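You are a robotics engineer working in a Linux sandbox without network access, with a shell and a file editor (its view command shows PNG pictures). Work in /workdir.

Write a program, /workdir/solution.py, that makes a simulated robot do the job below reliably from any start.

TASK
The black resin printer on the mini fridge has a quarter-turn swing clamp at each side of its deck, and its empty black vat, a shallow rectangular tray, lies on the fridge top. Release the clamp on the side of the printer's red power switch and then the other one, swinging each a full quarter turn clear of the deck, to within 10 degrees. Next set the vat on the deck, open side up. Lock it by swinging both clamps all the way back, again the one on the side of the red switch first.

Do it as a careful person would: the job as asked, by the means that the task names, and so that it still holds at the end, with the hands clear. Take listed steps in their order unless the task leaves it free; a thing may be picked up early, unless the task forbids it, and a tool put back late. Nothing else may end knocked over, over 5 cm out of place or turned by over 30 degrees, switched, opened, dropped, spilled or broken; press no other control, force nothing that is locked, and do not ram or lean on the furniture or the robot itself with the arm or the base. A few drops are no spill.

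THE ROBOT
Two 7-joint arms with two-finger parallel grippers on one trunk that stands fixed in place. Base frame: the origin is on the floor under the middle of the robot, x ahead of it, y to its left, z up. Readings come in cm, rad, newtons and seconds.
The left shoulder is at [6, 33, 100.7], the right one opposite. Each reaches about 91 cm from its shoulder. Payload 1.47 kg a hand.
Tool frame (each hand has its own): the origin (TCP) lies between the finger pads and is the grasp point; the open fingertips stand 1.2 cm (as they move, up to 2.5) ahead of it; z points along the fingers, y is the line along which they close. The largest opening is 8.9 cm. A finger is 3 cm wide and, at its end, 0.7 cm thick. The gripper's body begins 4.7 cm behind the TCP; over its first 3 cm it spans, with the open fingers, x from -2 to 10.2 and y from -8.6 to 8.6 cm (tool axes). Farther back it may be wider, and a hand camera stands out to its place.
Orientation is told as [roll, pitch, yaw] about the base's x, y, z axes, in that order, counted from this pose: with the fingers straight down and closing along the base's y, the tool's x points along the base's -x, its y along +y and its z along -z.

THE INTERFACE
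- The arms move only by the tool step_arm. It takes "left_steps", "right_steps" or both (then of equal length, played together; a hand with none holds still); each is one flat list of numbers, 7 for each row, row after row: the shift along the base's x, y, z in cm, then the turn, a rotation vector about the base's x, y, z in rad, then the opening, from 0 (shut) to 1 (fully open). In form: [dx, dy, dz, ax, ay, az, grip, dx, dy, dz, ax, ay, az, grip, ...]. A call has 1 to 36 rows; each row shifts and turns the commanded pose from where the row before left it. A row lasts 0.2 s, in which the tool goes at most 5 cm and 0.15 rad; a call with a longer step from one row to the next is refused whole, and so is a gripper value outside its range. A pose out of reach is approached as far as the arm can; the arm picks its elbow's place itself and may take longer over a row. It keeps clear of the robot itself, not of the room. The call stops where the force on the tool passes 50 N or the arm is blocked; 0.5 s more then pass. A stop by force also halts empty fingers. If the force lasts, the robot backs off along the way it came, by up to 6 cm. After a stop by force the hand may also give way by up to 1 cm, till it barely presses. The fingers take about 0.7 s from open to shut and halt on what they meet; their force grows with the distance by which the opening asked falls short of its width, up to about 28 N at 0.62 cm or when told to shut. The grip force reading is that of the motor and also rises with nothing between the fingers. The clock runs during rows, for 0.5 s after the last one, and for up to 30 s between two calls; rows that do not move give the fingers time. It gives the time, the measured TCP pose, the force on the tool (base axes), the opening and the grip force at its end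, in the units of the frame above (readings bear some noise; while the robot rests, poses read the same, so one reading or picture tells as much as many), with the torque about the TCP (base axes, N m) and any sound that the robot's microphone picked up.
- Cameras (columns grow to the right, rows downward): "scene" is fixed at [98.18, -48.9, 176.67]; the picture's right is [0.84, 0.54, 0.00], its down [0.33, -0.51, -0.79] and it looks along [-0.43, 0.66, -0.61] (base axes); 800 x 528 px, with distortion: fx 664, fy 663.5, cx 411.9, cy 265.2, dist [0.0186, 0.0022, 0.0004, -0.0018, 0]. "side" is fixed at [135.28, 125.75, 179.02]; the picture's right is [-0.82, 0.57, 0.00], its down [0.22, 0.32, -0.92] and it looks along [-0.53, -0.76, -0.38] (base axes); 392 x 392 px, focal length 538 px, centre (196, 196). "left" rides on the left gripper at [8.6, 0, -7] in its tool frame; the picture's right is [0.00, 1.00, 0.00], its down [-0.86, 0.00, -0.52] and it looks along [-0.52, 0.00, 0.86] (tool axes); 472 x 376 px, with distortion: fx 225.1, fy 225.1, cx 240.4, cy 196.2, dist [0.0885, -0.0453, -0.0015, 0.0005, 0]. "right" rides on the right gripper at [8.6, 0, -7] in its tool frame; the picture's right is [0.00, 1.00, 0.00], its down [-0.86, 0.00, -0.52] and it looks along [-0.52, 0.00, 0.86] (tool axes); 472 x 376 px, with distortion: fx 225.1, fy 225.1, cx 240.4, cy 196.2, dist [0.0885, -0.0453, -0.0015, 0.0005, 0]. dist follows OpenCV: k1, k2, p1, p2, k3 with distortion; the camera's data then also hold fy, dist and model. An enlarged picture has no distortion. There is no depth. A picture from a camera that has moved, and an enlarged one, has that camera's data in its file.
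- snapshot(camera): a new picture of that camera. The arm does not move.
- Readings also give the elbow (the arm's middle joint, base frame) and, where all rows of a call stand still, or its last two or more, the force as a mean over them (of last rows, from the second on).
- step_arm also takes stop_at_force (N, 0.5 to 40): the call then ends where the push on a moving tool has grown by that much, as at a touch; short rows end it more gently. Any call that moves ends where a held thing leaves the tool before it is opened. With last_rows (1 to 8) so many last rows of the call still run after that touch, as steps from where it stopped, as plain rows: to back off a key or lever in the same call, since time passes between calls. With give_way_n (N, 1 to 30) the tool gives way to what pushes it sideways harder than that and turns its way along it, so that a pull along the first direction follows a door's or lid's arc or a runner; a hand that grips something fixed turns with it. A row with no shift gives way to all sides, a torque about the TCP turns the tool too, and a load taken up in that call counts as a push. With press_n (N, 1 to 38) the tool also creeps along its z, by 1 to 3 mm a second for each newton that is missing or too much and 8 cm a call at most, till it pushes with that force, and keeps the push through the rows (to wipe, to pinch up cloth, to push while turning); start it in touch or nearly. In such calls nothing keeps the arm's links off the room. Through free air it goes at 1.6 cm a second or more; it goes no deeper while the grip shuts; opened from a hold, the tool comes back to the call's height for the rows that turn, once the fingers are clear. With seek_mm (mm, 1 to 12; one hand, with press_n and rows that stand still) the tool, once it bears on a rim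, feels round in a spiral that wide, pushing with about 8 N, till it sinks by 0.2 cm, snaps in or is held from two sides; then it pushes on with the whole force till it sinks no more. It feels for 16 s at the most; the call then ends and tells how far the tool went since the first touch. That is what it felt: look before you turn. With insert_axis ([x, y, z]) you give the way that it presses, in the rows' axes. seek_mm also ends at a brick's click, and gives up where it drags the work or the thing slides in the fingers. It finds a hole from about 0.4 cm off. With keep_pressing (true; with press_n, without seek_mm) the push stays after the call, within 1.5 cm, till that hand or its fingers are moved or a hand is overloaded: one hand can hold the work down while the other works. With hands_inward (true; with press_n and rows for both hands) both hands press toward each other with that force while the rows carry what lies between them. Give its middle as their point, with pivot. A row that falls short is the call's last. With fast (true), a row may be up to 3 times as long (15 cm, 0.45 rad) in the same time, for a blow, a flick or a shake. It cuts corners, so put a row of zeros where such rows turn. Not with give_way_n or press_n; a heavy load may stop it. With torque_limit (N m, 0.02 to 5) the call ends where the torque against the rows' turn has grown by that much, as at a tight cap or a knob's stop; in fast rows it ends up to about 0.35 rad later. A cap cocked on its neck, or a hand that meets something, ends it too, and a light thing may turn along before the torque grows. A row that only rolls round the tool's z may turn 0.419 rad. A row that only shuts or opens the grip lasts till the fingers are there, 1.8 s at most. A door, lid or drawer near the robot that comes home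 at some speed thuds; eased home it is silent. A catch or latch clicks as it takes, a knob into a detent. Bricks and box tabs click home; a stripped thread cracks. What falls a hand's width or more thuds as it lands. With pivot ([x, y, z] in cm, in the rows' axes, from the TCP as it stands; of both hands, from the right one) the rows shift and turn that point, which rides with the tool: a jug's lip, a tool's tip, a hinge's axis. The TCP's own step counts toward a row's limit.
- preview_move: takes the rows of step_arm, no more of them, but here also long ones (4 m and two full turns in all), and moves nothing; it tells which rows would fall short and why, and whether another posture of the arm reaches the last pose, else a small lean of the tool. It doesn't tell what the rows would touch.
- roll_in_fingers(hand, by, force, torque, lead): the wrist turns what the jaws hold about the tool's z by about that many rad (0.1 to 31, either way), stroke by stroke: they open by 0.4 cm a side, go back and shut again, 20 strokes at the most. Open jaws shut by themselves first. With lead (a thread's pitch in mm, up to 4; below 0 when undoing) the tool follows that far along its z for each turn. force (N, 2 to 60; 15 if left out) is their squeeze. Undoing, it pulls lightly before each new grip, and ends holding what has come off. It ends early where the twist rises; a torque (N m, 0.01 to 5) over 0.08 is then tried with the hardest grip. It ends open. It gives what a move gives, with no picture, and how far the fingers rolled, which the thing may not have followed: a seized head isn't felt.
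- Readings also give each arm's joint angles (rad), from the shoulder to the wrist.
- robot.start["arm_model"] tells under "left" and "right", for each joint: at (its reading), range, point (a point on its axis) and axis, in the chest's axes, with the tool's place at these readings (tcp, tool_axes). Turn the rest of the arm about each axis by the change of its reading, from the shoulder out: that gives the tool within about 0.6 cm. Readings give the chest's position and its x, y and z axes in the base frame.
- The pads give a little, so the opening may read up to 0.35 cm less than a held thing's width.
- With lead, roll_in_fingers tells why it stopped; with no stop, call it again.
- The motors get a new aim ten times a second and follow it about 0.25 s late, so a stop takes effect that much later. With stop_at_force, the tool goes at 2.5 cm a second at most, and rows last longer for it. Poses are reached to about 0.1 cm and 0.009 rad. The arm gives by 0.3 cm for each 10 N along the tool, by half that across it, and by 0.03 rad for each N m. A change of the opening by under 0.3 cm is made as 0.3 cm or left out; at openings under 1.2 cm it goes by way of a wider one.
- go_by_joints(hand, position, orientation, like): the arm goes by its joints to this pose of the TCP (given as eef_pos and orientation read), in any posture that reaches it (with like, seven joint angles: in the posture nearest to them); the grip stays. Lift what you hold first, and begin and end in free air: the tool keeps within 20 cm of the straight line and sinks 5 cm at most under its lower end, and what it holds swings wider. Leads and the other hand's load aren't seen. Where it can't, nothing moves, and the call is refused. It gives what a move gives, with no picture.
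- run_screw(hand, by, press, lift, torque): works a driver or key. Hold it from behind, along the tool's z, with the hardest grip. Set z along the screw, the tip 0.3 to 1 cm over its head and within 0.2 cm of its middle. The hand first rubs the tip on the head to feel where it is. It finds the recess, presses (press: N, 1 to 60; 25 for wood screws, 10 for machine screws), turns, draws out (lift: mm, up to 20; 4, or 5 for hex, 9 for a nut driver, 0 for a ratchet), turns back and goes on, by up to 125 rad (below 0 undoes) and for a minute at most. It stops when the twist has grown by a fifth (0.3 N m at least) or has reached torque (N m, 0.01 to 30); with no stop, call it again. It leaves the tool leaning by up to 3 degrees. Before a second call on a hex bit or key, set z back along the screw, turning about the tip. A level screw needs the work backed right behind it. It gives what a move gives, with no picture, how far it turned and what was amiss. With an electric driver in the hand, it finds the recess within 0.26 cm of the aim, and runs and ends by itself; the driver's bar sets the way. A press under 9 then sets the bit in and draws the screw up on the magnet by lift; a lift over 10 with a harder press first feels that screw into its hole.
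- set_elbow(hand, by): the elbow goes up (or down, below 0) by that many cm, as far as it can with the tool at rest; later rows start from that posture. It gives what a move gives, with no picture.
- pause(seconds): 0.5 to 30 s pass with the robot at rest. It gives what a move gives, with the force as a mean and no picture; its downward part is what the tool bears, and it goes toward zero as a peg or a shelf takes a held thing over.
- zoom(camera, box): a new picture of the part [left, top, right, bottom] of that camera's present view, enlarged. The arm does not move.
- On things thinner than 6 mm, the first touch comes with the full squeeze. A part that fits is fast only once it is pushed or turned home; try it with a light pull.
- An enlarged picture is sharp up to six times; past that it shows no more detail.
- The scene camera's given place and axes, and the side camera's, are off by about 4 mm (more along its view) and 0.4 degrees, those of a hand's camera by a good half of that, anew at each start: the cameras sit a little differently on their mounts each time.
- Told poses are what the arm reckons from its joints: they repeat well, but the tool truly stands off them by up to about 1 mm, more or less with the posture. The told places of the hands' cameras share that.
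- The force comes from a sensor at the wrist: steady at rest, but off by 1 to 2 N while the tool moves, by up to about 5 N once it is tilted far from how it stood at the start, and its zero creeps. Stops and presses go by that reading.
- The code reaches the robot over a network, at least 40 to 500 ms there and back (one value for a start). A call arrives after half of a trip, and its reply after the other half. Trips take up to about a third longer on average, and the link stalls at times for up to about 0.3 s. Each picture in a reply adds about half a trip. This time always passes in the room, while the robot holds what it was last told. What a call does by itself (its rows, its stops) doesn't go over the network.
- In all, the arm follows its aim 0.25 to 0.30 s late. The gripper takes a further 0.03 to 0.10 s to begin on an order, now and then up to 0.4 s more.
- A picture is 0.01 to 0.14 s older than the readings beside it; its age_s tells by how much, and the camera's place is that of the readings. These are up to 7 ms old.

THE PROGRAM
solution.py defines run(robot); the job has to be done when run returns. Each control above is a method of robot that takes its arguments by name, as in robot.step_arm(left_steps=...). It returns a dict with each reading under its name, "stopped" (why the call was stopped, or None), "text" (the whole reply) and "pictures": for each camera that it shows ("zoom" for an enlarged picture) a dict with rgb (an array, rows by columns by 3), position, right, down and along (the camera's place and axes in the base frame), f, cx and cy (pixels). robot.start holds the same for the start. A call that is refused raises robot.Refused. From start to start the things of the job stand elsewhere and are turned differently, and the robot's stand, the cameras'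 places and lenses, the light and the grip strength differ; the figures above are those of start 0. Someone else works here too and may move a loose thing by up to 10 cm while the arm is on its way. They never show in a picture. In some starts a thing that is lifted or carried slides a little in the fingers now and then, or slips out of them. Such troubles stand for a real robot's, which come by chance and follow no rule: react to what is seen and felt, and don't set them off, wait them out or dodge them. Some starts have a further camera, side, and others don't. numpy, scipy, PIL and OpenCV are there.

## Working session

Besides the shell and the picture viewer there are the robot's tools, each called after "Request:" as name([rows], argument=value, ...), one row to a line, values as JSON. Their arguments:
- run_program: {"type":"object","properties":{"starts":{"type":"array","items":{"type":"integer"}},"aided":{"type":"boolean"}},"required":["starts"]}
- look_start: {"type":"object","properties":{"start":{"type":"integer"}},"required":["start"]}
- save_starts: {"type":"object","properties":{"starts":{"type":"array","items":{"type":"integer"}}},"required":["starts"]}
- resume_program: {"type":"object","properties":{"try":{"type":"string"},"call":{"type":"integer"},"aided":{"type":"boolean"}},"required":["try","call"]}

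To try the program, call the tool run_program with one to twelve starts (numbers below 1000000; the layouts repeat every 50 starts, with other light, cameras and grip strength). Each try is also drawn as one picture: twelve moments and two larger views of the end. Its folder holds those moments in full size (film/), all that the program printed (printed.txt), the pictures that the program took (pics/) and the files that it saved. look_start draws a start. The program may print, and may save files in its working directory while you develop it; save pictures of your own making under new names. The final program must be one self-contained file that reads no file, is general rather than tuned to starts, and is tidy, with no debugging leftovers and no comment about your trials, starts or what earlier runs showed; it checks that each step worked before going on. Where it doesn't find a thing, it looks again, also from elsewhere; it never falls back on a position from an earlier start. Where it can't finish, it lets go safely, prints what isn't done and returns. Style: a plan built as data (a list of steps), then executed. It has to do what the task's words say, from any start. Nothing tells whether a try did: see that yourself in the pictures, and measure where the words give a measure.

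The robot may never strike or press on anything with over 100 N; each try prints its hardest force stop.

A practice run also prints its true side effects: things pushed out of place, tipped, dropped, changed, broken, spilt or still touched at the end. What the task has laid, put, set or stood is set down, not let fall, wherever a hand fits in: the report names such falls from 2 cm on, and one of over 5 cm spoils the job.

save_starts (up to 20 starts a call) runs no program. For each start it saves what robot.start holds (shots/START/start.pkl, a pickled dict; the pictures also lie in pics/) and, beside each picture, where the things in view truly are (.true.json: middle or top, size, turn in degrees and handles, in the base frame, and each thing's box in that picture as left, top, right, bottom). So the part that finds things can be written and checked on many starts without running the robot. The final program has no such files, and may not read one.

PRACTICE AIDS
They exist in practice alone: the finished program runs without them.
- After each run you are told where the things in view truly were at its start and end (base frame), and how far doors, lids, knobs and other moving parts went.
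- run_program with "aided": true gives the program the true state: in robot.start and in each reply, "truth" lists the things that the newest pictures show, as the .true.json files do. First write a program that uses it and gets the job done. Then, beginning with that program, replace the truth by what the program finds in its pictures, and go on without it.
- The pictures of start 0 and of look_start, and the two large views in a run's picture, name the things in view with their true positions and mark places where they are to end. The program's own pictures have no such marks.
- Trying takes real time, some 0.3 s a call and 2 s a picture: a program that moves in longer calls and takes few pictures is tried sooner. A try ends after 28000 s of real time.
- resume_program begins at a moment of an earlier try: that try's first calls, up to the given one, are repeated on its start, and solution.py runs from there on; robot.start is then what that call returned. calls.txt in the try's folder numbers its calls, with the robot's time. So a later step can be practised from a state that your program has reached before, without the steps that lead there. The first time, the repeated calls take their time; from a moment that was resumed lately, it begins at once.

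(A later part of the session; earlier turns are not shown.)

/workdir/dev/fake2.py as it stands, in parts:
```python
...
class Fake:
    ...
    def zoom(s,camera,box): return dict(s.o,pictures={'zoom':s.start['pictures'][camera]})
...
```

```bash
cd /workdir && ls runs/037_start37/pics/*.png runs/037_start37/film | tr '\n' ' '; grep -n "" runs/037_start37/calls.txt | sed -n 92,125p | cut -d: -f2 | tr '\n' ';'; python3 - <<'EOF'
import cv2,glob,numpy as np
def L(f):
    im=cv2.imread(f); im=(255*(im/255.)**0.6).astype(np.uint8); im=cv2.resize(im,(420,336)); cv2.putText(im,f.split('/')[1][4:]+' '+f.split('/')[-1],(4,18),0,0.6,(0,255,255),2); return im
a=sorted(glob.glob('runs/037_start37/pics/*.png')); a=[f for f in a if int(f.split('/')[-1][:3])>60][:6]
b=['runs/037_start33/pics/141_zoom.png','runs/037_start33/pics/170_zoom.png']
t=[L(f) for f in a+b]
cv2.imwrite('dev/retries.png',np.vstack([np.hstack(t[:4]),np.hstack(t[4:])]))
EOF
```

```text
runs/037_start37/pics/000_left.png runs/037_start37/pics/000_right.png runs/037_start37/pics/000_scene.png runs/037_start37/pics/000_side.png runs/037_start37/pics/006_left.png runs/037_start37/pics/007_zoom.png runs/037_start37/pics/013_zoom.png runs/037_start37/pics/026_zoom.png runs/037_start37/pics/095_left.png runs/037_start37/pics/105_zoom.png runs/037_start37/pics/110_left.png runs/037_start37/pics/128_left.png runs/037_start37/pics/132_zoom.png runs/037_start37/pics/141_left.png runs/037_start37/pics/148_left.png runs/037_start37/pics/151_left.png runs/037_start37/pics/153_left.png runs/037_start37/pics/156_left.png runs/037_start37/pics/167_zoom.png  runs/037_start37/film: 00_0s.png 01_18s.png 02_41s.png 03_62s.png 04_86s.png 05_107s.png 06_134s.png 07_160s.png 08_208s.png 09_250s.png 10_309s.png 11_360s.png 92 156.0 s step_arm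;93 157.8 s step_arm;94 160.5 s step_arm;95 161.8 s go_by_joints;96 163.0 s go_by_joints;97 164.3 s go_by_joints;98 165.6 s go_by_joints;99 167.0 s go_by_joints;100 168.3 s go_by_joints;101 169.6 s go_by_joints;102 171.4 s step_arm;103 171.5 s snapshot;104 175.6 s go_by_joints;105 176.9 s go_by_joints;106 178.3 s go_by_joints;107 178.4 s zoom;108 181.6 s go_by_joints;109 182.9 s go_by_joints;110 184.2 s go_by_joints;111 185.6 s go_by_joints;112 186.8 s go_by_joints;113 188.1 s go_by_joints;114 190.0 s step_arm;115 190.1 s snapshot;116 193.4 s step_arm;117 195.1 s step_arm;118 197.1 s step_arm;119 198.8 s step_arm;120 201.4 s step_arm;121 201.5 s snapshot;122 208.2 s step_arm;123 208.3 s snapshot;124 212.1 s step_arm;125 212.2 s snapshot;
```

View /workdir/dev/retries.png

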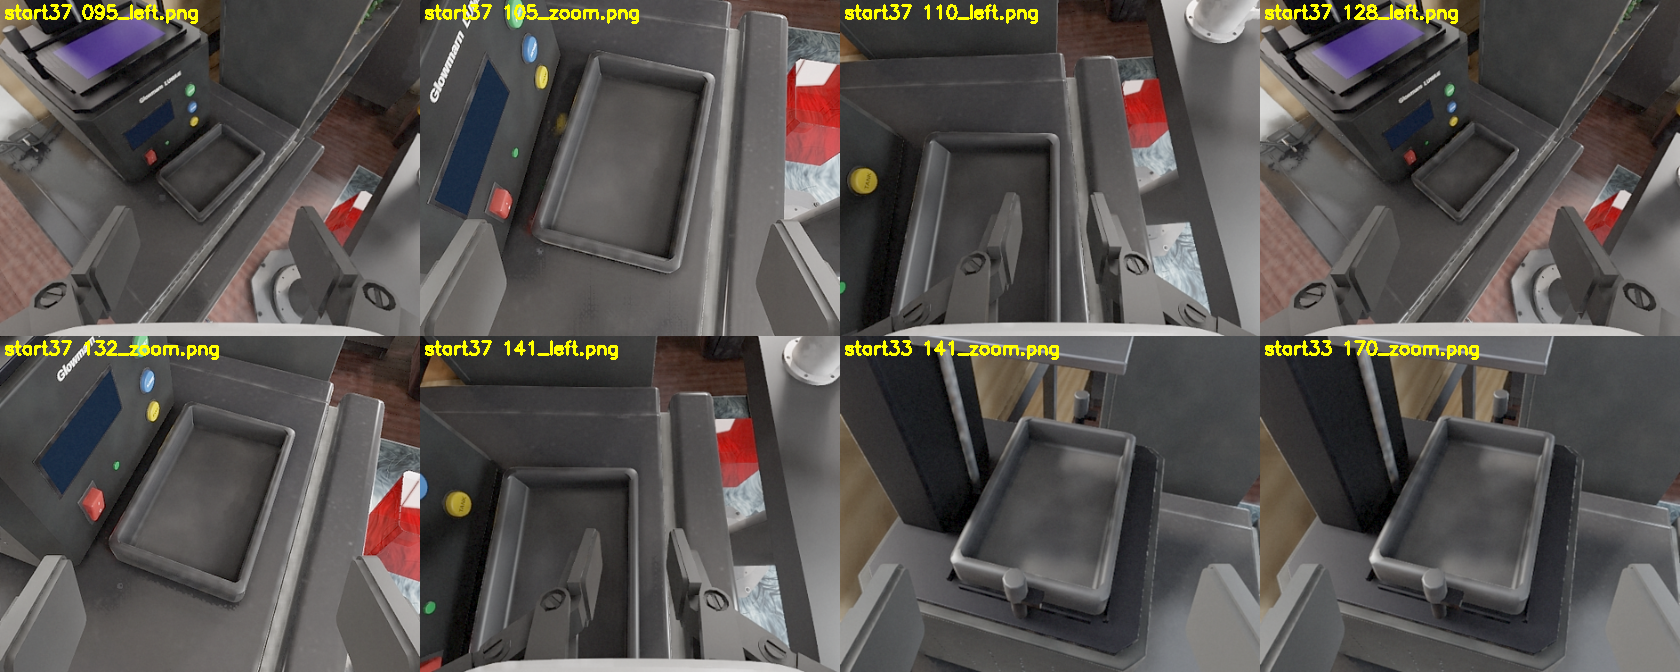

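Request:
run_program(starts=[42,43,44,45,46,47,48,49])

```text
start 42: the program ran to its end; ended at 324 s after 179 calls; force stops 0; side effects: none; picture: runs/038_start42/film.png
truly, at the start (base frame, cm): left vat clamp middle [67.8, 10.1, 110.8], turned to 0.0 degrees (shut 0.0, open 90.0); right vat clamp middle [68.7, -8.7, 110.8], turned to 0.0 degrees (shut 0.0, open 90.0); resin vat middle [47.8, 2.3, 91.5], turned 86.0 degrees; resin printer deck top [68.3, 0.7, 106.6], turned -87.0 degrees; spider figure middle [50.4, -40.2, 116.2], turned -88.0 degrees; wolf figure middle [50.8, -48.7, 116.7], turned -61.0 degrees; tree figure middle [61.3, -37.6, 118.6], turned -71.0 degrees; wolf figure middle [51.2, -57.2, 116.7], turned -101.0 degrees; tower figure middle [61.7, -46.1, 118.4], turned -76.0 degrees; wolf figure middle [62.0, -31.6, 140.7], turned -117.0 degrees; golem figure middle [50.4, -40.2, 94.0], turned -87.0 degrees; spider figure middle [61.6, -43.6, 140.2], turned -77.0 degrees; tower figure middle [62.1, -54.6, 118.4], turned -104.0 degrees; dragon figure middle [50.8, -48.7, 94.5], turned -88.0 degrees; spider figure middle [61.3, -37.6, 93.8], turned -79.0 degrees; resin printer plate knob middle [68.5, 0.7, 131.6], turned to 0.0 degrees (shut 0.0, open 120.0)
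truly, at the end (base frame, cm): left vat clamp middle [67.8, 10.1, 110.8], turned to 0.0 degrees (shut 0.0, open 90.0); right vat clamp middle [68.7, -8.7, 110.8], turned to 0.0 degrees (shut 0.0, open 90.0); resin vat middle [68.4, 0.6, 108.1], turned 93.0 degrees; resin printer deck top [68.2, 0.7, 106.6], turned -87.0 degrees; resin printer print key middle [59.2, -4.7, 101.0], slid to -0.0 (shut 0.0, open 0.3); resin printer home key middle [59.2, -4.7, 97.5], slid to -0.0 (shut 0.0, open 0.3); spider figure middle [50.4, -40.2, 116.2], turned -88.0 degrees; resin printer tank clean key middle [59.2, -4.7, 94.0], slid to -0.0 (shut 0.0, open 0.3); wolf figure middle [50.8, -48.7, 116.7], turned -61.0 degrees; resin printer build plate middle [70.0, 0.8, 126.9], slid to 0.24 (shut 0.0, open 17.6); resin printer plate knob middle [68.4, 0.7, 131.4], turned to 0.0 degrees (shut 0.0, open 120.0); resin printer middle [70.4, 0.8, 111.2], turned -87.0 degrees; tree figure middle [61.3, -37.6, 118.6], turned -71.0 degrees; wolf figure middle [51.2, -57.2, 116.7], turned -101.0 degrees; tower figure middle [61.7, -46.1, 118.4], turned -76.0 degrees; wolf figure middle [62.0, -31.6, 140.7], turned -117.0 degrees
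truly, parts that move: left vat clamp turns from 0 (shut) to 90 (open) degrees: 0 at the start, 0 to 90 on the way, 0 at the end; right vat clamp turns from 0 (shut) to 90 (open) degrees: 0 at the start, 0 to 90 on the way, 0 at the end; resin printer plate knob turns from 0 (shut) to 120 (open) degrees: 0 at the start, 0 to 0 on the way, 0 at the end; resin printer build plate slides from 0 (shut) to 176 (open) mm: 0.9 at the start, 0.9 to 2.4 on the way, 2.4 at the end; resin printer power switch turns from -12 (shut) to 12 (open) degrees: -12 at the start, -12 to -12 on the way, -12 at the end; resin printer print key slides from 0 (shut) to 3 (open) mm: -0 at the start, -0 to -0 on the way, -0 at the end; resin printer home key slides from 0 (shut) to 3 (open) mm: -0 at the start, -0 to -0 on the way, -0 at the end; resin printer tank clean key slides from 0 (shut) to 3 (open) mm: -0 at the start, -0 to -0 on the way, -0 at the end
Done: find the printer.
Done: find the red power switch.
Done: release the clamp on the switch's side.
Done: release the other clamp.
Done: set the vat on the deck.
Done: lock the clamp on the switch's side.
Done: lock the other clamp.

start 43: the program ran to its end; ended at 302 s after 168 calls; force stops 0; side effects: none; picture: runs/038_start43/film.png
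truly, at the start (base frame, cm): left vat clamp middle [70.3, 9.1, 110.8], turned to 0.0 degrees (shut 0.0, open 90.0); right vat clamp middle [70.1, -9.7, 110.8], turned to 0.0 degrees (shut 0.0, open 90.0); resin vat middle [53.9, -5.4, 91.5], turned -90.0 degrees; resin printer deck top [70.2, -0.3, 106.6], turned -90.0 degrees; spider figure middle [50.1, -40.2, 116.2], turned -91.0 degrees; tree figure middle [61.1, -38.3, 118.6], turned -74.0 degrees; wolf figure middle [50.0, -57.2, 116.7], turned -104.0 degrees; tower figure middle [61.1, -46.8, 118.4], turned -79.0 degrees; wolf figure middle [62.2, -32.3, 140.7], turned -120.0 degrees; golem figure middle [50.1, -40.2, 94.0], turned -90.0 degrees; spider figure middle [61.1, -44.3, 140.2], turned -80.0 degrees; dragon figure middle [50.0, -48.7, 94.5], turned -91.0 degrees; spider figure middle [61.1, -38.3, 93.8], turned -82.0 degrees; dragon figure middle [50.0, -57.2, 94.5], turned -91.0 degrees; mushroom figure middle [60.9, -63.8, 117.5], turned -92.0 degrees; wolf figure middle [61.1, -46.8, 94.6], turned -89.0 degrees
truly, at the end (base frame, cm): left vat clamp middle [70.3, 9.1, 110.8], turned to 0.0 degrees (shut 0.0, open 90.0); right vat clamp middle [70.1, -9.7, 110.8], turned to 0.0 degrees (shut 0.0, open 90.0); resin vat middle [70.3, -0.4, 108.1], turned -90.0 degrees; resin printer deck top [70.2, -0.3, 106.6], turned -90.0 degrees; resin printer print key middle [60.9, -5.3, 101.0], slid to -0.0 (shut 0.0, open 0.3); resin printer home key middle [60.9, -5.3, 97.5], slid to -0.0 (shut 0.0, open 0.3); spider figure middle [50.1, -40.2, 116.2], turned -91.0 degrees; resin printer tank clean key middle [60.9, -5.3, 94.0], slid to -0.0 (shut 0.0, open 0.3); resin printer build plate middle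 [72.0, -0.4, 126.9], slid to 0.23 (shut 0.0, open 17.6); resin printer plate knob middle [70.4, -0.3, 131.4], turned to 0.0 degrees (shut 0.0, open 120.0); resin printer middle [72.4, -0.4, 111.2], turned -90.0 degrees; tree figure middle [61.1, -38.3, 118.6], turned -74.0 degrees; resin printer power switch middle [60.9, 5.7, 94.1], turned to -12.0 degrees (shut -12.0, open 12.0); wolf figure middle [50.0, -57.2, 116.7], turned -104.0 degrees; tower figure middle [61.1, -46.8, 118.4], turned -79.0 degrees; wolf figure middle [62.2, -32.3, 140.7], turned -120.0 degrees
truly, parts that move: left vat clamp turns from 0 (shut) to 90 (open) degrees: 0 at the start, 0 to 90 on the way, 0 at the end; right vat clamp turns from 0 (shut) to 90 (open) degrees: 0 at the start, 0 to 90 on the way, 0 at the end; resin printer plate knob turns from 0 (shut) to 120 (open) degrees: 0 at the start, 0 to 0 on the way, 0 at the end; resin printer build plate slides from 0 (shut) to 176 (open) mm: 0.9 at the start, 0.9 to 2.3 on the way, 2.3 at the end; resin printer print key slides from 0 (shut) to 3 (open) mm: -0 at the start, -0 to -0 on the way, -0 at the end; resin printer power switch turns from -12 (shut) to 12 (open) degrees: -12 at the start, -12 to -12 on the way, -12 at the end; resin printer home key slides from 0 (shut) to 3 (open) mm: -0 at the start, -0 to -0 on the way, -0 at the end; resin printer tank clean key slides from 0 (shut) to 3 (open) mm: -0 at the start, -0 to -0 on the way, -0 at the end
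Done: find the printer.
Done: find the red power switch.
Done: release the clamp on the switch's side.
Done: release the other clamp.
Done: set the vat on the deck.
Done: lock the clamp on the switch's side.
Done: lock the other clamp.

start 44: the program ran to its end; ended at 317 s after 162 calls; force stops 0; side effects: none; picture: runs/038_start44/film.png
truly, at the start (base frame, cm): left vat clamp middle [67.9, 18.1, 110.8], turned to 0.0 degrees (shut 0.0, open 90.0); right vat clamp middle [69.8, -0.6, 110.8], turned to 0.0 degrees (shut 0.0, open 90.0); resin vat middle [50.8, 0.7, 91.5], turned 115.0 degrees; resin printer deck top [68.8, 8.8, 106.6], turned -84.0 degrees; spider figure middle [53.2, -33.1, 116.2], turned -85.0 degrees; wolf figure middle [54.1, -41.5, 116.7], turned -58.0 degrees; wolf figure middle [55.0, -50.0, 116.7], turned -98.0 degrees; tree figure middle [64.0, -29.9, 118.6], turned -68.0 degrees; robot figure middle [55.8, -58.4, 117.0], turned -79.0 degrees; golem figure middle [53.2, -33.1, 94.0], turned -84.0 degrees; spider figure middle [64.6, -35.9, 140.2], turned -74.0 degrees; wolf figure middle [64.4, -23.9, 140.7], turned -114.0 degrees; dragon figure middle [54.1, -41.5, 94.5], turned -85.0 degrees; dragon figure middle [55.0, -50.0, 94.5], turned -84.0 degrees; resin printer plate knob middle [69.0, 8.8, 131.6], turned to 0.0 degrees (shut 0.0, open 120.0); robot figure middle [56.7, -66.9, 117.0], turned -58.0 degrees
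truly, at the end (base frame, cm): left vat clamp middle [67.9, 18.1, 110.8], turned to 0.0 degrees (shut 0.0, open 90.0); right vat clamp middle [69.8, -0.6, 110.8], turned to 0.0 degrees (shut 0.0, open 90.0); resin vat middle [69.0, 8.7, 108.1], turned 96.0 degrees; resin printer deck top [68.8, 8.8, 106.6], turned -84.0 degrees; resin printer print key middle [60.1, 2.8, 101.0], slid to -0.0 (shut 0.0, open 0.3); resin printer home key middle [60.1, 2.8, 97.5], slid to -0.0 (shut 0.0, open 0.3); spider figure middle [53.2, -33.1, 116.2], turned -85.0 degrees; resin printer tank clean key middle [60.1, 2.8, 94.0], slid to -0.0 (shut 0.0, open 0.3); wolf figure middle [54.1, -41.5, 116.7], turned -58.0 degrees; resin printer build plate middle [70.6, 8.9, 127.0], slid to 0.23 (shut 0.0, open 17.6); resin printer plate knob middle [69.0, 8.8, 131.4], turned to 0.0 degrees (shut 0.0, open 120.0); resin printer middle [71.0, 9.0, 111.2], turned -84.0 degrees; tree figure middle [64.0, -29.9, 118.6], turned -68.0 degrees; resin printer power switch middle [58.9, 13.8, 94.1], turned to -12.0 degrees (shut -12.0, open 12.0); wolf figure middle [55.0, -50.0, 116.7], turned -98.0 degrees; wolf figure middle [64.4, -23.9, 140.7], turned -114.0 degrees
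truly, parts that move: left vat clamp turns from 0 (shut) to 90 (open) degrees: 0 at the start, 0 to 90 on the way, 0 at the end; right vat clamp turns from 0 (shut) to 90 (open) degrees: 0 at the start, 0 to 90 on the way, 0 at the end; resin printer plate knob turns from 0 (shut) to 120 (open) degrees: 0 at the start, 0 to 0 on the way, 0 at the end; resin printer build plate slides from 0 (shut) to 176 (open) mm: 0.9 at the start, 0.9 to 2.3 on the way, 2.3 at the end; resin printer print key slides from 0 (shut) to 3 (open) mm: -0 at the start, -0 to -0 on the way, -0 at the end; resin printer power switch turns from -12 (shut) to 12 (open) degrees: -12 at the start, -12 to -12 on the way, -12 at the end; resin printer home key slides from 0 (shut) to 3 (open) mm: -0 at the start, -0 to -0 on the way, -0 at the end; resin printer tank clean key slides from 0 (shut) to 3 (open) mm: -0 at the start, -0 to -0 on the way, -0 at the end
Done: find the printer.
Done: find the red power switch.
Done: release the clamp on the switch's side.
Done: release the other clamp.
Done: set the vat on the deck.
Done: lock the clamp on the switch's side.
Done: lock the other clamp.

start 45: the program ran to its end; ended at 308 s after 173 calls; force stops 0; side effects: none; picture: runs/038_start45/film.png
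truly, at the start (base frame, cm): left vat clamp middle [60.7, 0.3, 110.8], turned to 0.0 degrees (shut 0.0, open 90.0); right vat clamp middle [61.8, -18.5, 110.8], turned to 0.0 degrees (shut 0.0, open 90.0); resin vat middle [40.2, -6.4, 91.5], turned 97.0 degrees; resin printer deck top [61.3, -9.1, 106.6], turned -87.0 degrees; resin printer plate knob middle [61.5, -9.1, 131.6], turned to 0.0 degrees (shut 0.0, open 120.0); wolf figure middle [55.4, -41.5, 140.7], turned -117.0 degrees; resin printer build plate middle [63.0, -9.0, 127.1], slid to 0.09 (shut 0.0, open 17.6); spider figure middle [43.9, -50.2, 116.2], turned -87.0 degrees; resin printer print key middle [52.3, -14.7, 101.0], slid to -0.0 (shut 0.0, open 0.3)
truly, at the end (base frame, cm): left vat clamp middle [60.7, 0.3, 110.8], turned to 0.0 degrees (shut 0.0, open 90.0); right vat clamp middle [61.8, -18.5, 110.8], turned to 0.0 degrees (shut 0.0, open 90.0); resin vat middle [61.4, -9.2, 108.1], turned 93.0 degrees; resin printer deck top [61.3, -9.1, 106.6], turned -87.0 degrees; resin printer print key middle [52.3, -14.7, 101.0], slid to -0.0 (shut 0.0, open 0.3); resin printer tank clean key middle [52.3, -14.7, 94.0], slid to -0.0 (shut 0.0, open 0.3); resin printer build plate middle [63.0, -9.0, 126.9], slid to 0.23 (shut 0.0, open 17.6); resin printer plate knob middle [61.5, -9.1, 131.4], turned to 0.0 degrees (shut 0.0, open 120.0); resin printer middle [63.5, -9.0, 111.2], turned -87.0 degrees; tree figure middle [54.7, -47.6, 118.6], turned -70.0 degrees; resin printer power switch middle [51.6, -3.7, 94.1], turned to -12.0 degrees (shut -12.0, open 12.0); spider figure middle [43.9, -50.2, 116.2], turned -87.0 degrees; wolf figure middle [55.4, -41.5, 140.7], turned -117.0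 degrees; golem figure middle [43.9, -50.2, 94.0], turned -87.0 degrees; tower figure middle [55.2, -56.1, 118.4], turned -75.0 degrees; wolf figure middle [44.4, -58.7, 116.7], turned -61.0 degrees
truly, parts that move: left vat clamp turns from 0 (shut) to 90 (open) degrees: 0 at the start, 0 to 90 on the way, 0 at the end; right vat clamp turns from 0 (shut) to 90 (open) degrees: 0 at the start, 0 to 90 on the way, 0 at the end; resin printer plate knob turns from 0 (shut) to 120 (open) degrees: 0 at the start, 0 to 0 on the way, 0 at the end; resin printer build plate slides from 0 (shut) to 176 (open) mm: 0.9 at the start, 0.9 to 2.3 on the way, 2.3 at the end; resin printer print key slides from 0 (shut) to 3 (open) mm: -0 at the start, -0 to -0 on the way, -0 at the end; resin printer power switch turns from -12 (shut) to 12 (open) degrees: -12 at the start, -12 to -12 on the way, -12 at the end; resin printer home key slides from 0 (shut) to 3 (open) mm: -0 at the start, -0 to -0 on the way, -0 at the end; resin printer tank clean key slides from 0 (shut) to 3 (open) mm: -0 at the start, -0 to -0 on the way, -0 at the end
Done: find the printer.
Done: find the red power switch.
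Done: release the clamp on the switch's side.
Done: release the other clamp.
Done: set the vat on the deck.
Done: lock the clamp on the switch's side.
Done: lock the other clamp.

start 46: the program ran to its end; ended at 358 s after 168 calls; force stops 0; side effects: none; picture: runs/038_start46/film.png
truly, at the start (base frame, cm): left vat clamp middle [67.8, 9.7, 110.8], turned to 0.0 degrees (shut 0.0, open 90.0); right vat clamp middle [65.5, -8.9, 110.8], turned to 0.0 degrees (shut 0.0, open 90.0); resin vat middle [46.2, 1.6, 91.5], turned -105.0 degrees; resin printer deck top [66.6, 0.4, 106.6], turned -97.0 degrees; spider figure middle [42.1, -36.9, 116.2], turned -97.0 degrees; wolf figure middle [41.1, -45.3, 116.7], turned -71.0 degrees; tree figure middle [53.3, -36.2, 118.6], turned -81.0 degrees; wolf figure middle [40.1, -53.8, 116.7], turned -111.0 degrees; tower figure middle [52.3, -44.7, 118.4], turned -85.0 degrees; tower figure middle [51.2, -53.1, 118.4], turned -114.0 degrees; spider figure middle [52.6, -42.2, 140.2], turned -87.0 degrees; wolf figure middle [55.0, -30.4, 140.7], turned -127.0 degrees; golem figure middle [42.1, -36.9, 94.0], turned -97.0 degrees; dragon figure middle [41.1, -45.3, 94.5], turned -97.0 degrees; mushroom figure middle [50.2, -61.5, 117.5], turned -98.0 degrees; spider figure middle [53.3, -36.2, 93.8], turned -89.0 degrees
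truly, at the end (base frame, cm): left vat clamp middle [67.8, 9.7, 110.8], turned to 0.0 degrees (shut 0.0, open 90.0); right vat clamp middle [65.5, -8.9, 110.8], turned to 0.0 degrees (shut 0.0, open 90.0); resin vat middle [66.7, 0.3, 108.1], turned -97.0 degrees; resin printer deck top [66.6, 0.4, 106.6], turned -97.0 degrees; spider figure middle [42.1, -36.9, 116.2], turned -97.0 degrees; wolf figure middle [41.1, -45.3, 116.7], turned -71.0 degrees; resin printer print key middle [56.8, -3.4, 101.0], slid to -0.0 (shut 0.0, open 0.3); resin printer home key middle [56.8, -3.4, 97.5], slid to -0.0 (shut 0.0, open 0.3); tree figure middle [53.3, -36.2, 118.6], turned -81.0 degrees; resin printer tank clean key middle [56.8, -3.4, 94.0], slid to -0.0 (shut 0.0, open 0.3); wolf figure middle [40.1, -53.8, 116.7], turned -111.0 degrees; tower figure middle [52.3, -44.7, 118.4], turned -85.0 degrees; resin printer build plate middle [68.4, 0.2, 126.9], slid to 0.25 (shut 0.0, open 17.6); resin printer plate knob middle [66.8, 0.4, 131.4], turned to 0.0 degrees (shut 0.0, open 120.0); resin printer middle [68.8, 0.1, 111.2], turned -97.0 degrees; tower figure middle [51.2, -53.1, 118.4], turned -114.0 degrees
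truly, parts that move: left vat clamp turns from 0 (shut) to 90 (open) degrees: 0 at the start, 0 to 90 on the way, 0 at the end; right vat clamp turns from 0 (shut) to 90 (open) degrees: 0 at the start, 0 to 90 on the way, 0 at the end; resin printer plate knob turns from 0 (shut) to 120 (open) degrees: 0 at the start, 0 to 0 on the way, 0 at the end; resin printer build plate slides from 0 (shut) to 176 (open) mm: 0.9 at the start, 0.9 to 2.5 on the way, 2.5 at the end; resin printer print key slides from 0 (shut) to 3 (open) mm: -0 at the start, -0 to -0 on the way, -0 at the end; resin printer power switch turns from -12 (shut) to 12 (open) degrees: -12 at the start, -12 to -12 on the way, -12 at the end; resin printer home key slides from 0 (shut) to 3 (open) mm: -0 at the start, -0 to -0 on the way, -0 at the end; resin printer tank clean key slides from 0 (shut) to 3 (open) mm: -0 at the start, -0 to -0 on the way, -0 at the end
Done: find the printer.
Done: find the red power switch.
Done: release the clamp on the switch's side.
Done: release the other clamp.
Done: set the vat on the deck.
Done: lock the clamp on the switch's side.
Done: lock the other clamp.

start 47: the program ran to its end; ended at 358 s after 197 calls; force stops 0; side effects: none; picture: runs/038_start47/film.png
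truly, at the start (base frame, cm): left vat clamp middle [67.1, 8.4, 110.8], turned to 0.0 degrees (shut 0.0, open 90.0); right vat clamp middle [67.9, -10.4, 110.8], turned to 0.0 degrees (shut 0.0, open 90.0); resin vat middle [46.9, 3.2, 91.5], turned 100.0 degrees; resin printer deck top [67.5, -1.0, 106.6], turned -87.0 degrees; spider figure middle [49.5, -41.8, 116.2], turned -88.0 degrees; wolf figure middle [49.8, -50.3, 116.7], turned -62.0 degrees; tree figure middle [60.4, -39.3, 118.6], turned -71.0 degrees; wolf figure middle [50.2, -58.8, 116.7], turned -101.0 degrees; tower figure middle [60.7, -47.8, 118.4], turned -76.0 degrees; wolf figure middle [61.1, -33.3, 140.7], turned -118.0 degrees; golem figure middle [49.5, -41.8, 94.0], turned -87.0 degrees; spider figure middle [60.6, -45.3, 140.2], turned -78.0 degrees; tower figure middle [61.1, -56.3, 118.4], turned -104.0 degrees; dragon figure middle [49.8, -50.3, 94.5], turned -88.0 degrees; spider figure middle [60.4, -39.3, 93.8], turned -79.0 degrees; resin printer plate knob middle [67.7, -1.0, 131.6], turned to 0.0 degrees (shut 0.0, open 120.0)
truly, at the end (base frame, cm): left vat clamp middle [67.1, 8.4, 110.8], turned to 0.0 degrees (shut 0.0, open 90.0); right vat clamp middle [67.9, -10.4, 110.8], turned to 0.0 degrees (shut 0.0, open 90.0); resin vat middle [67.6, -1.1, 108.1], turned 93.0 degrees; resin printer deck top [67.5, -1.0, 106.6], turned -87.0 degrees; resin printer print key middle [58.4, -6.4, 101.0], slid to -0.0 (shut 0.0, open 0.3); resin printer home key middle [58.4, -6.4, 97.5], slid to -0.0 (shut 0.0, open 0.3); spider figure middle [49.5, -41.8, 116.2], turned -88.0 degrees; resin printer tank clean key middle [58.4, -6.4, 94.0], slid to -0.0 (shut 0.0, open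 0.3); resin printer build plate middle [69.2, -0.9, 126.9], slid to 0.23 (shut 0.0, open 17.6); wolf figure middle [49.8, -50.3, 116.7], turned -62.0 degrees; resin printer plate knob middle [67.7, -1.0, 131.4], turned to 0.0 degrees (shut 0.0, open 120.0); resin printer middle [69.7, -0.9, 111.2], turned -87.0 degrees; tree figure middle [60.4, -39.3, 118.6], turned -71.0 degrees; resin printer power switch middle [57.9, 4.6, 94.1], turned to -12.0 degrees (shut -12.0, open 12.0); wolf figure middle [50.2, -58.8, 116.7], turned -101.0 degrees; tower figure middle [60.7, -47.8, 118.4], turned -76.0 degrees
truly, parts that move: left vat clamp turns from 0 (shut) to 90 (open) degrees: 0 at the start, 0 to 90 on the way, 0 at the end; right vat clamp turns from 0 (shut) to 90 (open) degrees: 0 at the start, 0 to 90 on the way, 0 at the end; resin printer plate knob turns from 0 (shut) to 120 (open) degrees: 0 at the start, 0 to 0 on the way, 0 at the end; resin printer build plate slides from 0 (shut) to 176 (open) mm: 0.9 at the start, 0.9 to 2.3 on the way, 2.3 at the end; resin printer power switch turns from -12 (shut) to 12 (open) degrees: -12 at the start, -12 to -12 on the way, -12 at the end; resin printer print key slides from 0 (shut) to 3 (open) mm: -0 at the start, -0 to -0 on the way, -0 at the end; resin printer home key slides from 0 (shut) to 3 (open) mm: -0 at the start, -0 to -0 on the way, -0 at the end; resin printer tank clean key slides from 0 (shut) to 3 (open) mm: -0 at the start, -0 to -0 on the way, -0 at the end
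Done: find the printer.
Done: find the red power switch.
Done: release the clamp on the switch's side.
Done: release the other clamp.
Done: set the vat on the deck.
Done: lock the clamp on the switch's side.
Done: lock the other clamp.

start 48: the program ran to its end; ended at 303 s after 173 calls; force stops 0; side effects: none; picture: runs/038_start48/film.png
truly, at the start (base frame, cm): left vat clamp middle [69.4, 10.2, 110.8], turned to 0.0 degrees (shut 0.0, open 90.0); right vat clamp middle [68.0, -8.5, 110.8], turned to 0.0 degrees (shut 0.0, open 90.0); resin vat middle [48.6, 2.1, 91.5], turned -101.0 degrees; resin printer deck top [68.7, 0.8, 106.6], turned -94.0 degrees; spider figure middle [46.0, -37.6, 116.2], turned -95.0 degrees; tree figure middle [57.2, -36.4, 118.6], turned -78.0 degrees; wolf figure middle [44.8, -54.6, 116.7], turned -108.0 degrees; tower figure middle [56.5, -44.9, 118.4], turned -83.0 degrees; spider figure middle [56.7, -42.4, 140.2], turned -84.0 degrees; wolf figure middle [58.6, -30.5, 140.7], turned -124.0 degrees; golem figure middle [46.0, -37.6, 94.0], turned -94.0 degrees; dragon figure middle [45.4, -46.1, 94.5], turned -95.0 degrees; mushroom figure middle [55.3, -61.9, 117.5], turned -96.0 degrees; dragon figure middle [44.8, -54.6, 94.5], turned -94.0 degrees; spider figure middle [57.2, -36.4, 93.8], turned -86.0 degrees; wolf figure middle [56.5, -44.9, 94.6], turned -93.0 degrees
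truly, at the end (base frame, cm): left vat clamp middle [69.4, 10.2, 110.8], turned to 0.0 degrees (shut 0.0, open 90.0); right vat clamp middle [68.0, -8.5, 110.8], turned to 0.0 degrees (shut 0.0, open 90.0); resin vat middle [68.8, 0.7, 108.1], turned -94.0 degrees; resin printer deck top [68.7, 0.8, 106.6], turned -94.0 degrees; spider figure middle [46.0, -37.6, 116.2], turned -95.0 degrees; resin printer print key middle [59.1, -3.5, 101.0], slid to -0.0 (shut 0.0, open 0.3); resin printer home key middle [59.1, -3.5, 97.5], slid to -0.0 (shut 0.0, open 0.3); resin printer tank clean key middle [59.1, -3.5, 94.0], slid to -0.0 (shut 0.0, open 0.3); tree figure middle [57.2, -36.4, 118.6], turned -78.0 degrees; resin printer build plate middle [70.5, 0.7, 127.0], slid to 0.21 (shut 0.0, open 17.6); wolf figure middle [44.8, -54.6, 116.7], turned -108.0 degrees; resin printer plate knob middle [68.9, 0.8, 131.5], turned to 0.0 degrees (shut 0.0, open 120.0); resin printer middle [70.9, 0.7, 111.2], turned -94.0 degrees; tower figure middle [56.5, -44.9, 118.4], turned -83.0 degrees; resin printer power switch middle [59.8, 7.5, 94.1], turned to -12.0 degrees (shut -12.0, open 12.0); spider figure middle [56.7, -42.4, 140.2], turned -84.0 degrees
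truly, parts that move: left vat clamp turns from 0 (shut) to 90 (open) degrees: 0 at the start, 0 to 90 on the way, 0 at the end; right vat clamp turns from 0 (shut) to 90 (open) degrees: 0 at the start, 0 to 90 on the way, 0 at the end; resin printer plate knob turns from 0 (shut) to 120 (open) degrees: 0 at the start, 0 to 0 on the way, 0 at the end; resin printer build plate slides from 0 (shut) to 176 (open) mm: 0.9 at the start, 0.9 to 2.1 on the way, 2.1 at the end; resin printer print key slides from 0 (shut) to 3 (open) mm: -0 at the start, -0 to -0 on the way, -0 at the end; resin printer power switch turns from -12 (shut) to 12 (open) degrees: -12 at the start, -12 to -12 on the way, -12 at the end; resin printer home key slides from 0 (shut) to 3 (open) mm: -0 at the start, -0 to -0 on the way, -0 at the end; resin printer tank clean key slides from 0 (shut) to 3 (open) mm: -0 at the start, -0 to -0 on the way, -0 at the end
Done: find the printer.
Done: find the red power switch.
Done: release the clamp on the switch's side.
Done: release the other clamp.
Done: set the vat on the deck.
Done: lock the clamp on the switch's side.
Done: lock the other clamp.

start 49: the program ran to its end; ended at 370 s after 174 calls; force stops 0; side effects: none; picture: runs/038_start49/film.png
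truly, at the start (base frame, cm): left vat clamp middle [67.6, 11.3, 110.8], turned to 0.0 degrees (shut 0.0, open 90.0); right vat clamp middle [66.7, -7.5, 110.8], turned to 0.0 degrees (shut 0.0, open 90.0); resin vat middle [49.3, -2.0, 91.5], turned -88.0 degrees; resin printer deck top [67.2, 1.9, 106.6], turned -93.0 degrees; spider figure middle [45.4, -37.1, 116.2], turned -93.0 degrees; tree figure middle [56.5, -35.7, 118.6], turned -77.0 degrees; wolf figure middle [44.6, -54.1, 116.7], turned -107.0 degrees; tower figure middle [56.1, -44.2, 118.4], turned -81.0 degrees; spider figure middle [56.2, -41.7, 140.2], turned -83.0 degrees; wolf figure middle [57.8, -29.7, 140.7], turned -123.0 degrees; golem figure middle [45.4, -37.1, 94.0], turned -93.0 degrees; dragon figure middle [45.0, -45.6, 94.5], turned -93.0 degrees; mushroom figure middle [55.3, -61.1, 117.5], turned -94.0 degrees; spider figure middle [56.5, -35.7, 93.8], turned -84.0 degrees; dragon figure middle [44.6, -54.1, 94.5], turned -93.0 degrees; wolf figure middle [56.1, -44.2, 94.6], turned -91.0 degrees
truly, at the end (base frame, cm): left vat clamp middle [67.6, 11.3, 110.8], turned to 0.0 degrees (shut 0.0, open 90.0); right vat clamp middle [66.7, -7.5, 110.8], turned to 0.0 degrees (shut 0.0, open 90.0); resin vat middle [67.3, 1.8, 108.1], turned -93.0 degrees; resin printer deck top [67.2, 1.9, 106.6], turned -93.0 degrees; spider figure middle [45.4, -37.1, 116.2], turned -93.0 degrees; resin printer print key middle [57.6, -2.7, 101.0], slid to -0.0 (shut 0.0, open 0.3); resin printer home key middle [57.6, -2.7, 97.5], slid to -0.0 (shut 0.0, open 0.3); resin printer tank clean key middle [57.6, -2.7, 94.0], slid to -0.0 (shut 0.0, open 0.3); tree figure middle [56.5, -35.7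, 118.6], turned -77.0 degrees; resin printer build plate middle [68.9, 1.8, 126.9], slid to 0.24 (shut 0.0, open 17.6); wolf figure middle [44.6, -54.1, 116.7], turned -107.0 degrees; tower figure middle [56.1, -44.2, 118.4], turned -81.0 degrees; resin printer plate knob middle [67.4, 1.8, 131.4], turned to 0.0 degrees (shut 0.0, open 120.0); resin printer middle [69.4, 1.8, 111.2], turned -93.0 degrees; resin printer power switch middle [58.1, 8.3, 94.1], turned to -12.0 degrees (shut -12.0, open 12.0); spider figure middle [56.2, -41.7, 140.2], turned -83.0 degrees
truly, parts that move: left vat clamp turns from 0 (shut) to 90 (open) degrees: 0 at the start, 0 to 90 on the way, 0 at the end; right vat clamp turns from 0 (shut) to 90 (open) degrees: 0 at the start, 0 to 90 on the way, 0 at the end; resin printer plate knob turns from 0 (shut) to 120 (open) degrees: 0 at the start, 0 to 0 on the way, 0 at the end; resin printer build plate slides from 0 (shut) to 176 (open) mm: 0.9 at the start, 0.9 to 2.4 on the way, 2.4 at the end; resin printer power switch turns from -12 (shut) to 12 (open) degrees: -12 at the start, -12 to -12 on the way, -12 at the end; resin printer print key slides from 0 (shut) to 3 (open) mm: -0 at the start, -0 to -0 on the way, -0 at the end; resin printer home key slides from 0 (shut) to 3 (open) mm: -0 at the start, -0 to -0 on the way, -0 at the end; resin printer tank clean key slides from 0 (shut) to 3 (open) mm: -0 at the start, -0 to -0 on the way, -0 at the end
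Done: find the printer.
Done: find the red power switch.
Done: release the clamp on the switch's side.
Done: release the other clamp.
Done: set the vat on the deck.
Done: lock the clamp on the switch's side.
Done: lock the other clamp.
```

```bash
cd /workdir && for d in runs/038_start*; do echo "$d $(awk '{print $4}' $d/calls.txt | sed 's/go_by_joints/j/;s/step_arm/./;s/snapshot/S/;s/zoom/Z/' | tr -d '\n' | sed 's/j\+/ /g')"; done; md5sum solution.py runs/037_start30/solution.py runs/038_start49/solution.py; python3 - <<'EOF'
import cv2,glob,numpy as np
t=[]
for d in sorted(glob.glob('runs/03[78]_start*')):
    f=sorted(glob.glob(d+'/pics/*zoom.png'))[-1]
    im=cv2.imread(f); im=(255*(im/255.)**0.6).astype(np.uint8); im=cv2.resize(im,(300,240)); cv2.putText(im,d[-7:],(4,18),0,0.6,(0,255,255),2); t.append(im)
cv2.imwrite('dev/seats.png',np.vstack([np.hstack(t[i:i+5]) for i in range(0,20,5)]))
a=[f for f in sorted(glob.glob('runs/038_start47/pics/*.png')) if int(f.split('/')[-1][:3])>50][:8]
t=[]
for f in a:
    im=cv2.imread(f); im=(255*(im/255.)**0.6).astype(np.uint8); im=cv2.resize(im,(380,304)); cv2.putText(im,f.split('/')[-1],(4,18),0,0.6,(0,255,255),2); t.append(im)
cv2.imwrite('dev/s47.png',np.vstack([np.hstack(t[:4]),np.hstack(t[4:])]))
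EOF
```

```text
runs/038_start42  SZ Z Z .................. ...................... .S Z .S.....S.S.S..S..... .Z ............................ ........................
runs/038_start43  SZ Z Z .................. ...................... .S Z .S.....S.S.S..S..... .Z ..................... ......................
runs/038_start44  SZ Z Z .................. ...................... .S Z .S.....S.S.S..S..... .Z .................. ......................
runs/038_start45  SZ Z Z .................. ...................... .S Z .S.....S.S.S..S..... .Z .................... ........................
runs/038_start46  SZ Z Z .................. ...................... .S Z .S.....S.S.S..S..... .Z .................. ........................
runs/038_start47  SZ Z Z .................. ...................... .S Z .S.....S.S.S..S..... .Z .S...S.S..S..... .Z ................... ......................
runs/038_start48  SZ Z Z .................. ...................... .S Z .S.....S.S.S..S..... .Z ................... ......................
runs/038_start49  SZ Z Z .................. ...................... .S Z .S.....S.S.S..S..... .Z ................... ......................
ebf74fb4108d67cb0cfdc4617fd5ea5f  solution.py
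ebf74fb4108d67cb0cfdc4617fd5ea5f  runs/037_start30/solution.py
ebf74fb4108d67cb0cfdc4617fd5ea5f  runs/038_start49/solution.py
```

View /workdir/dev/seats.png

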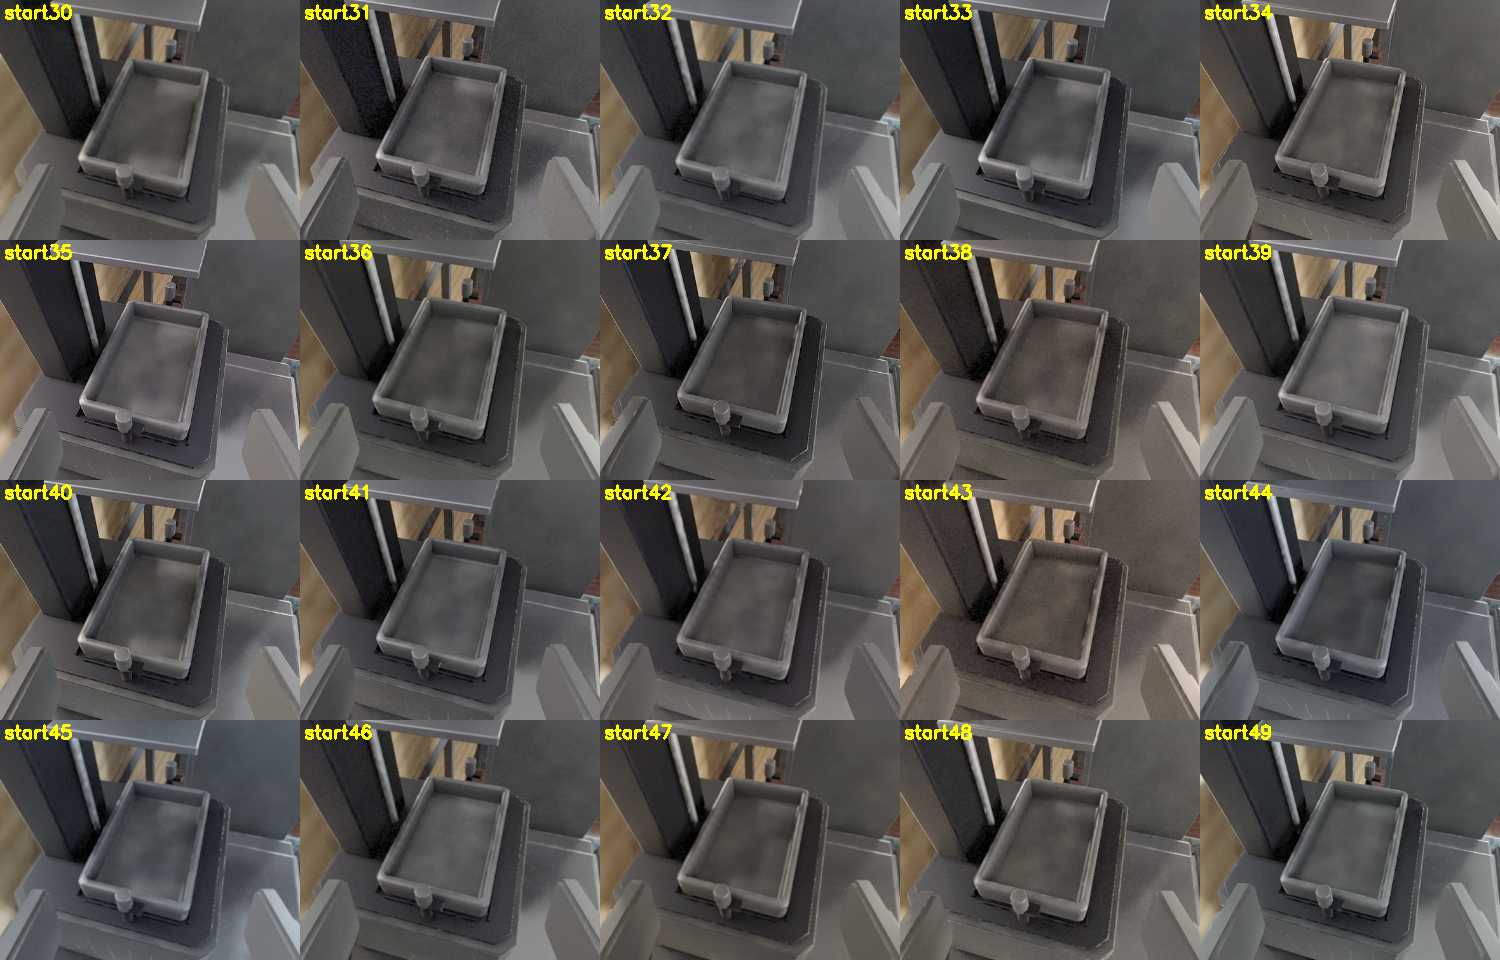

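View /workdir/dev/s47.png

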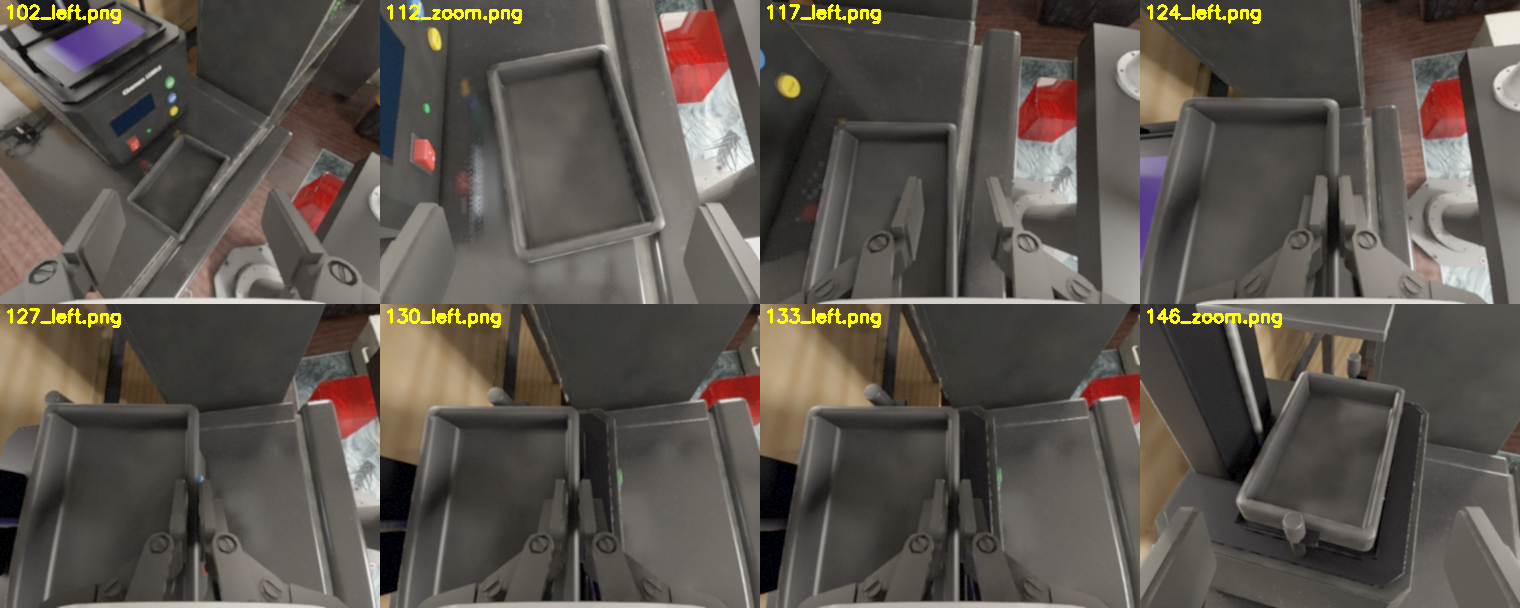

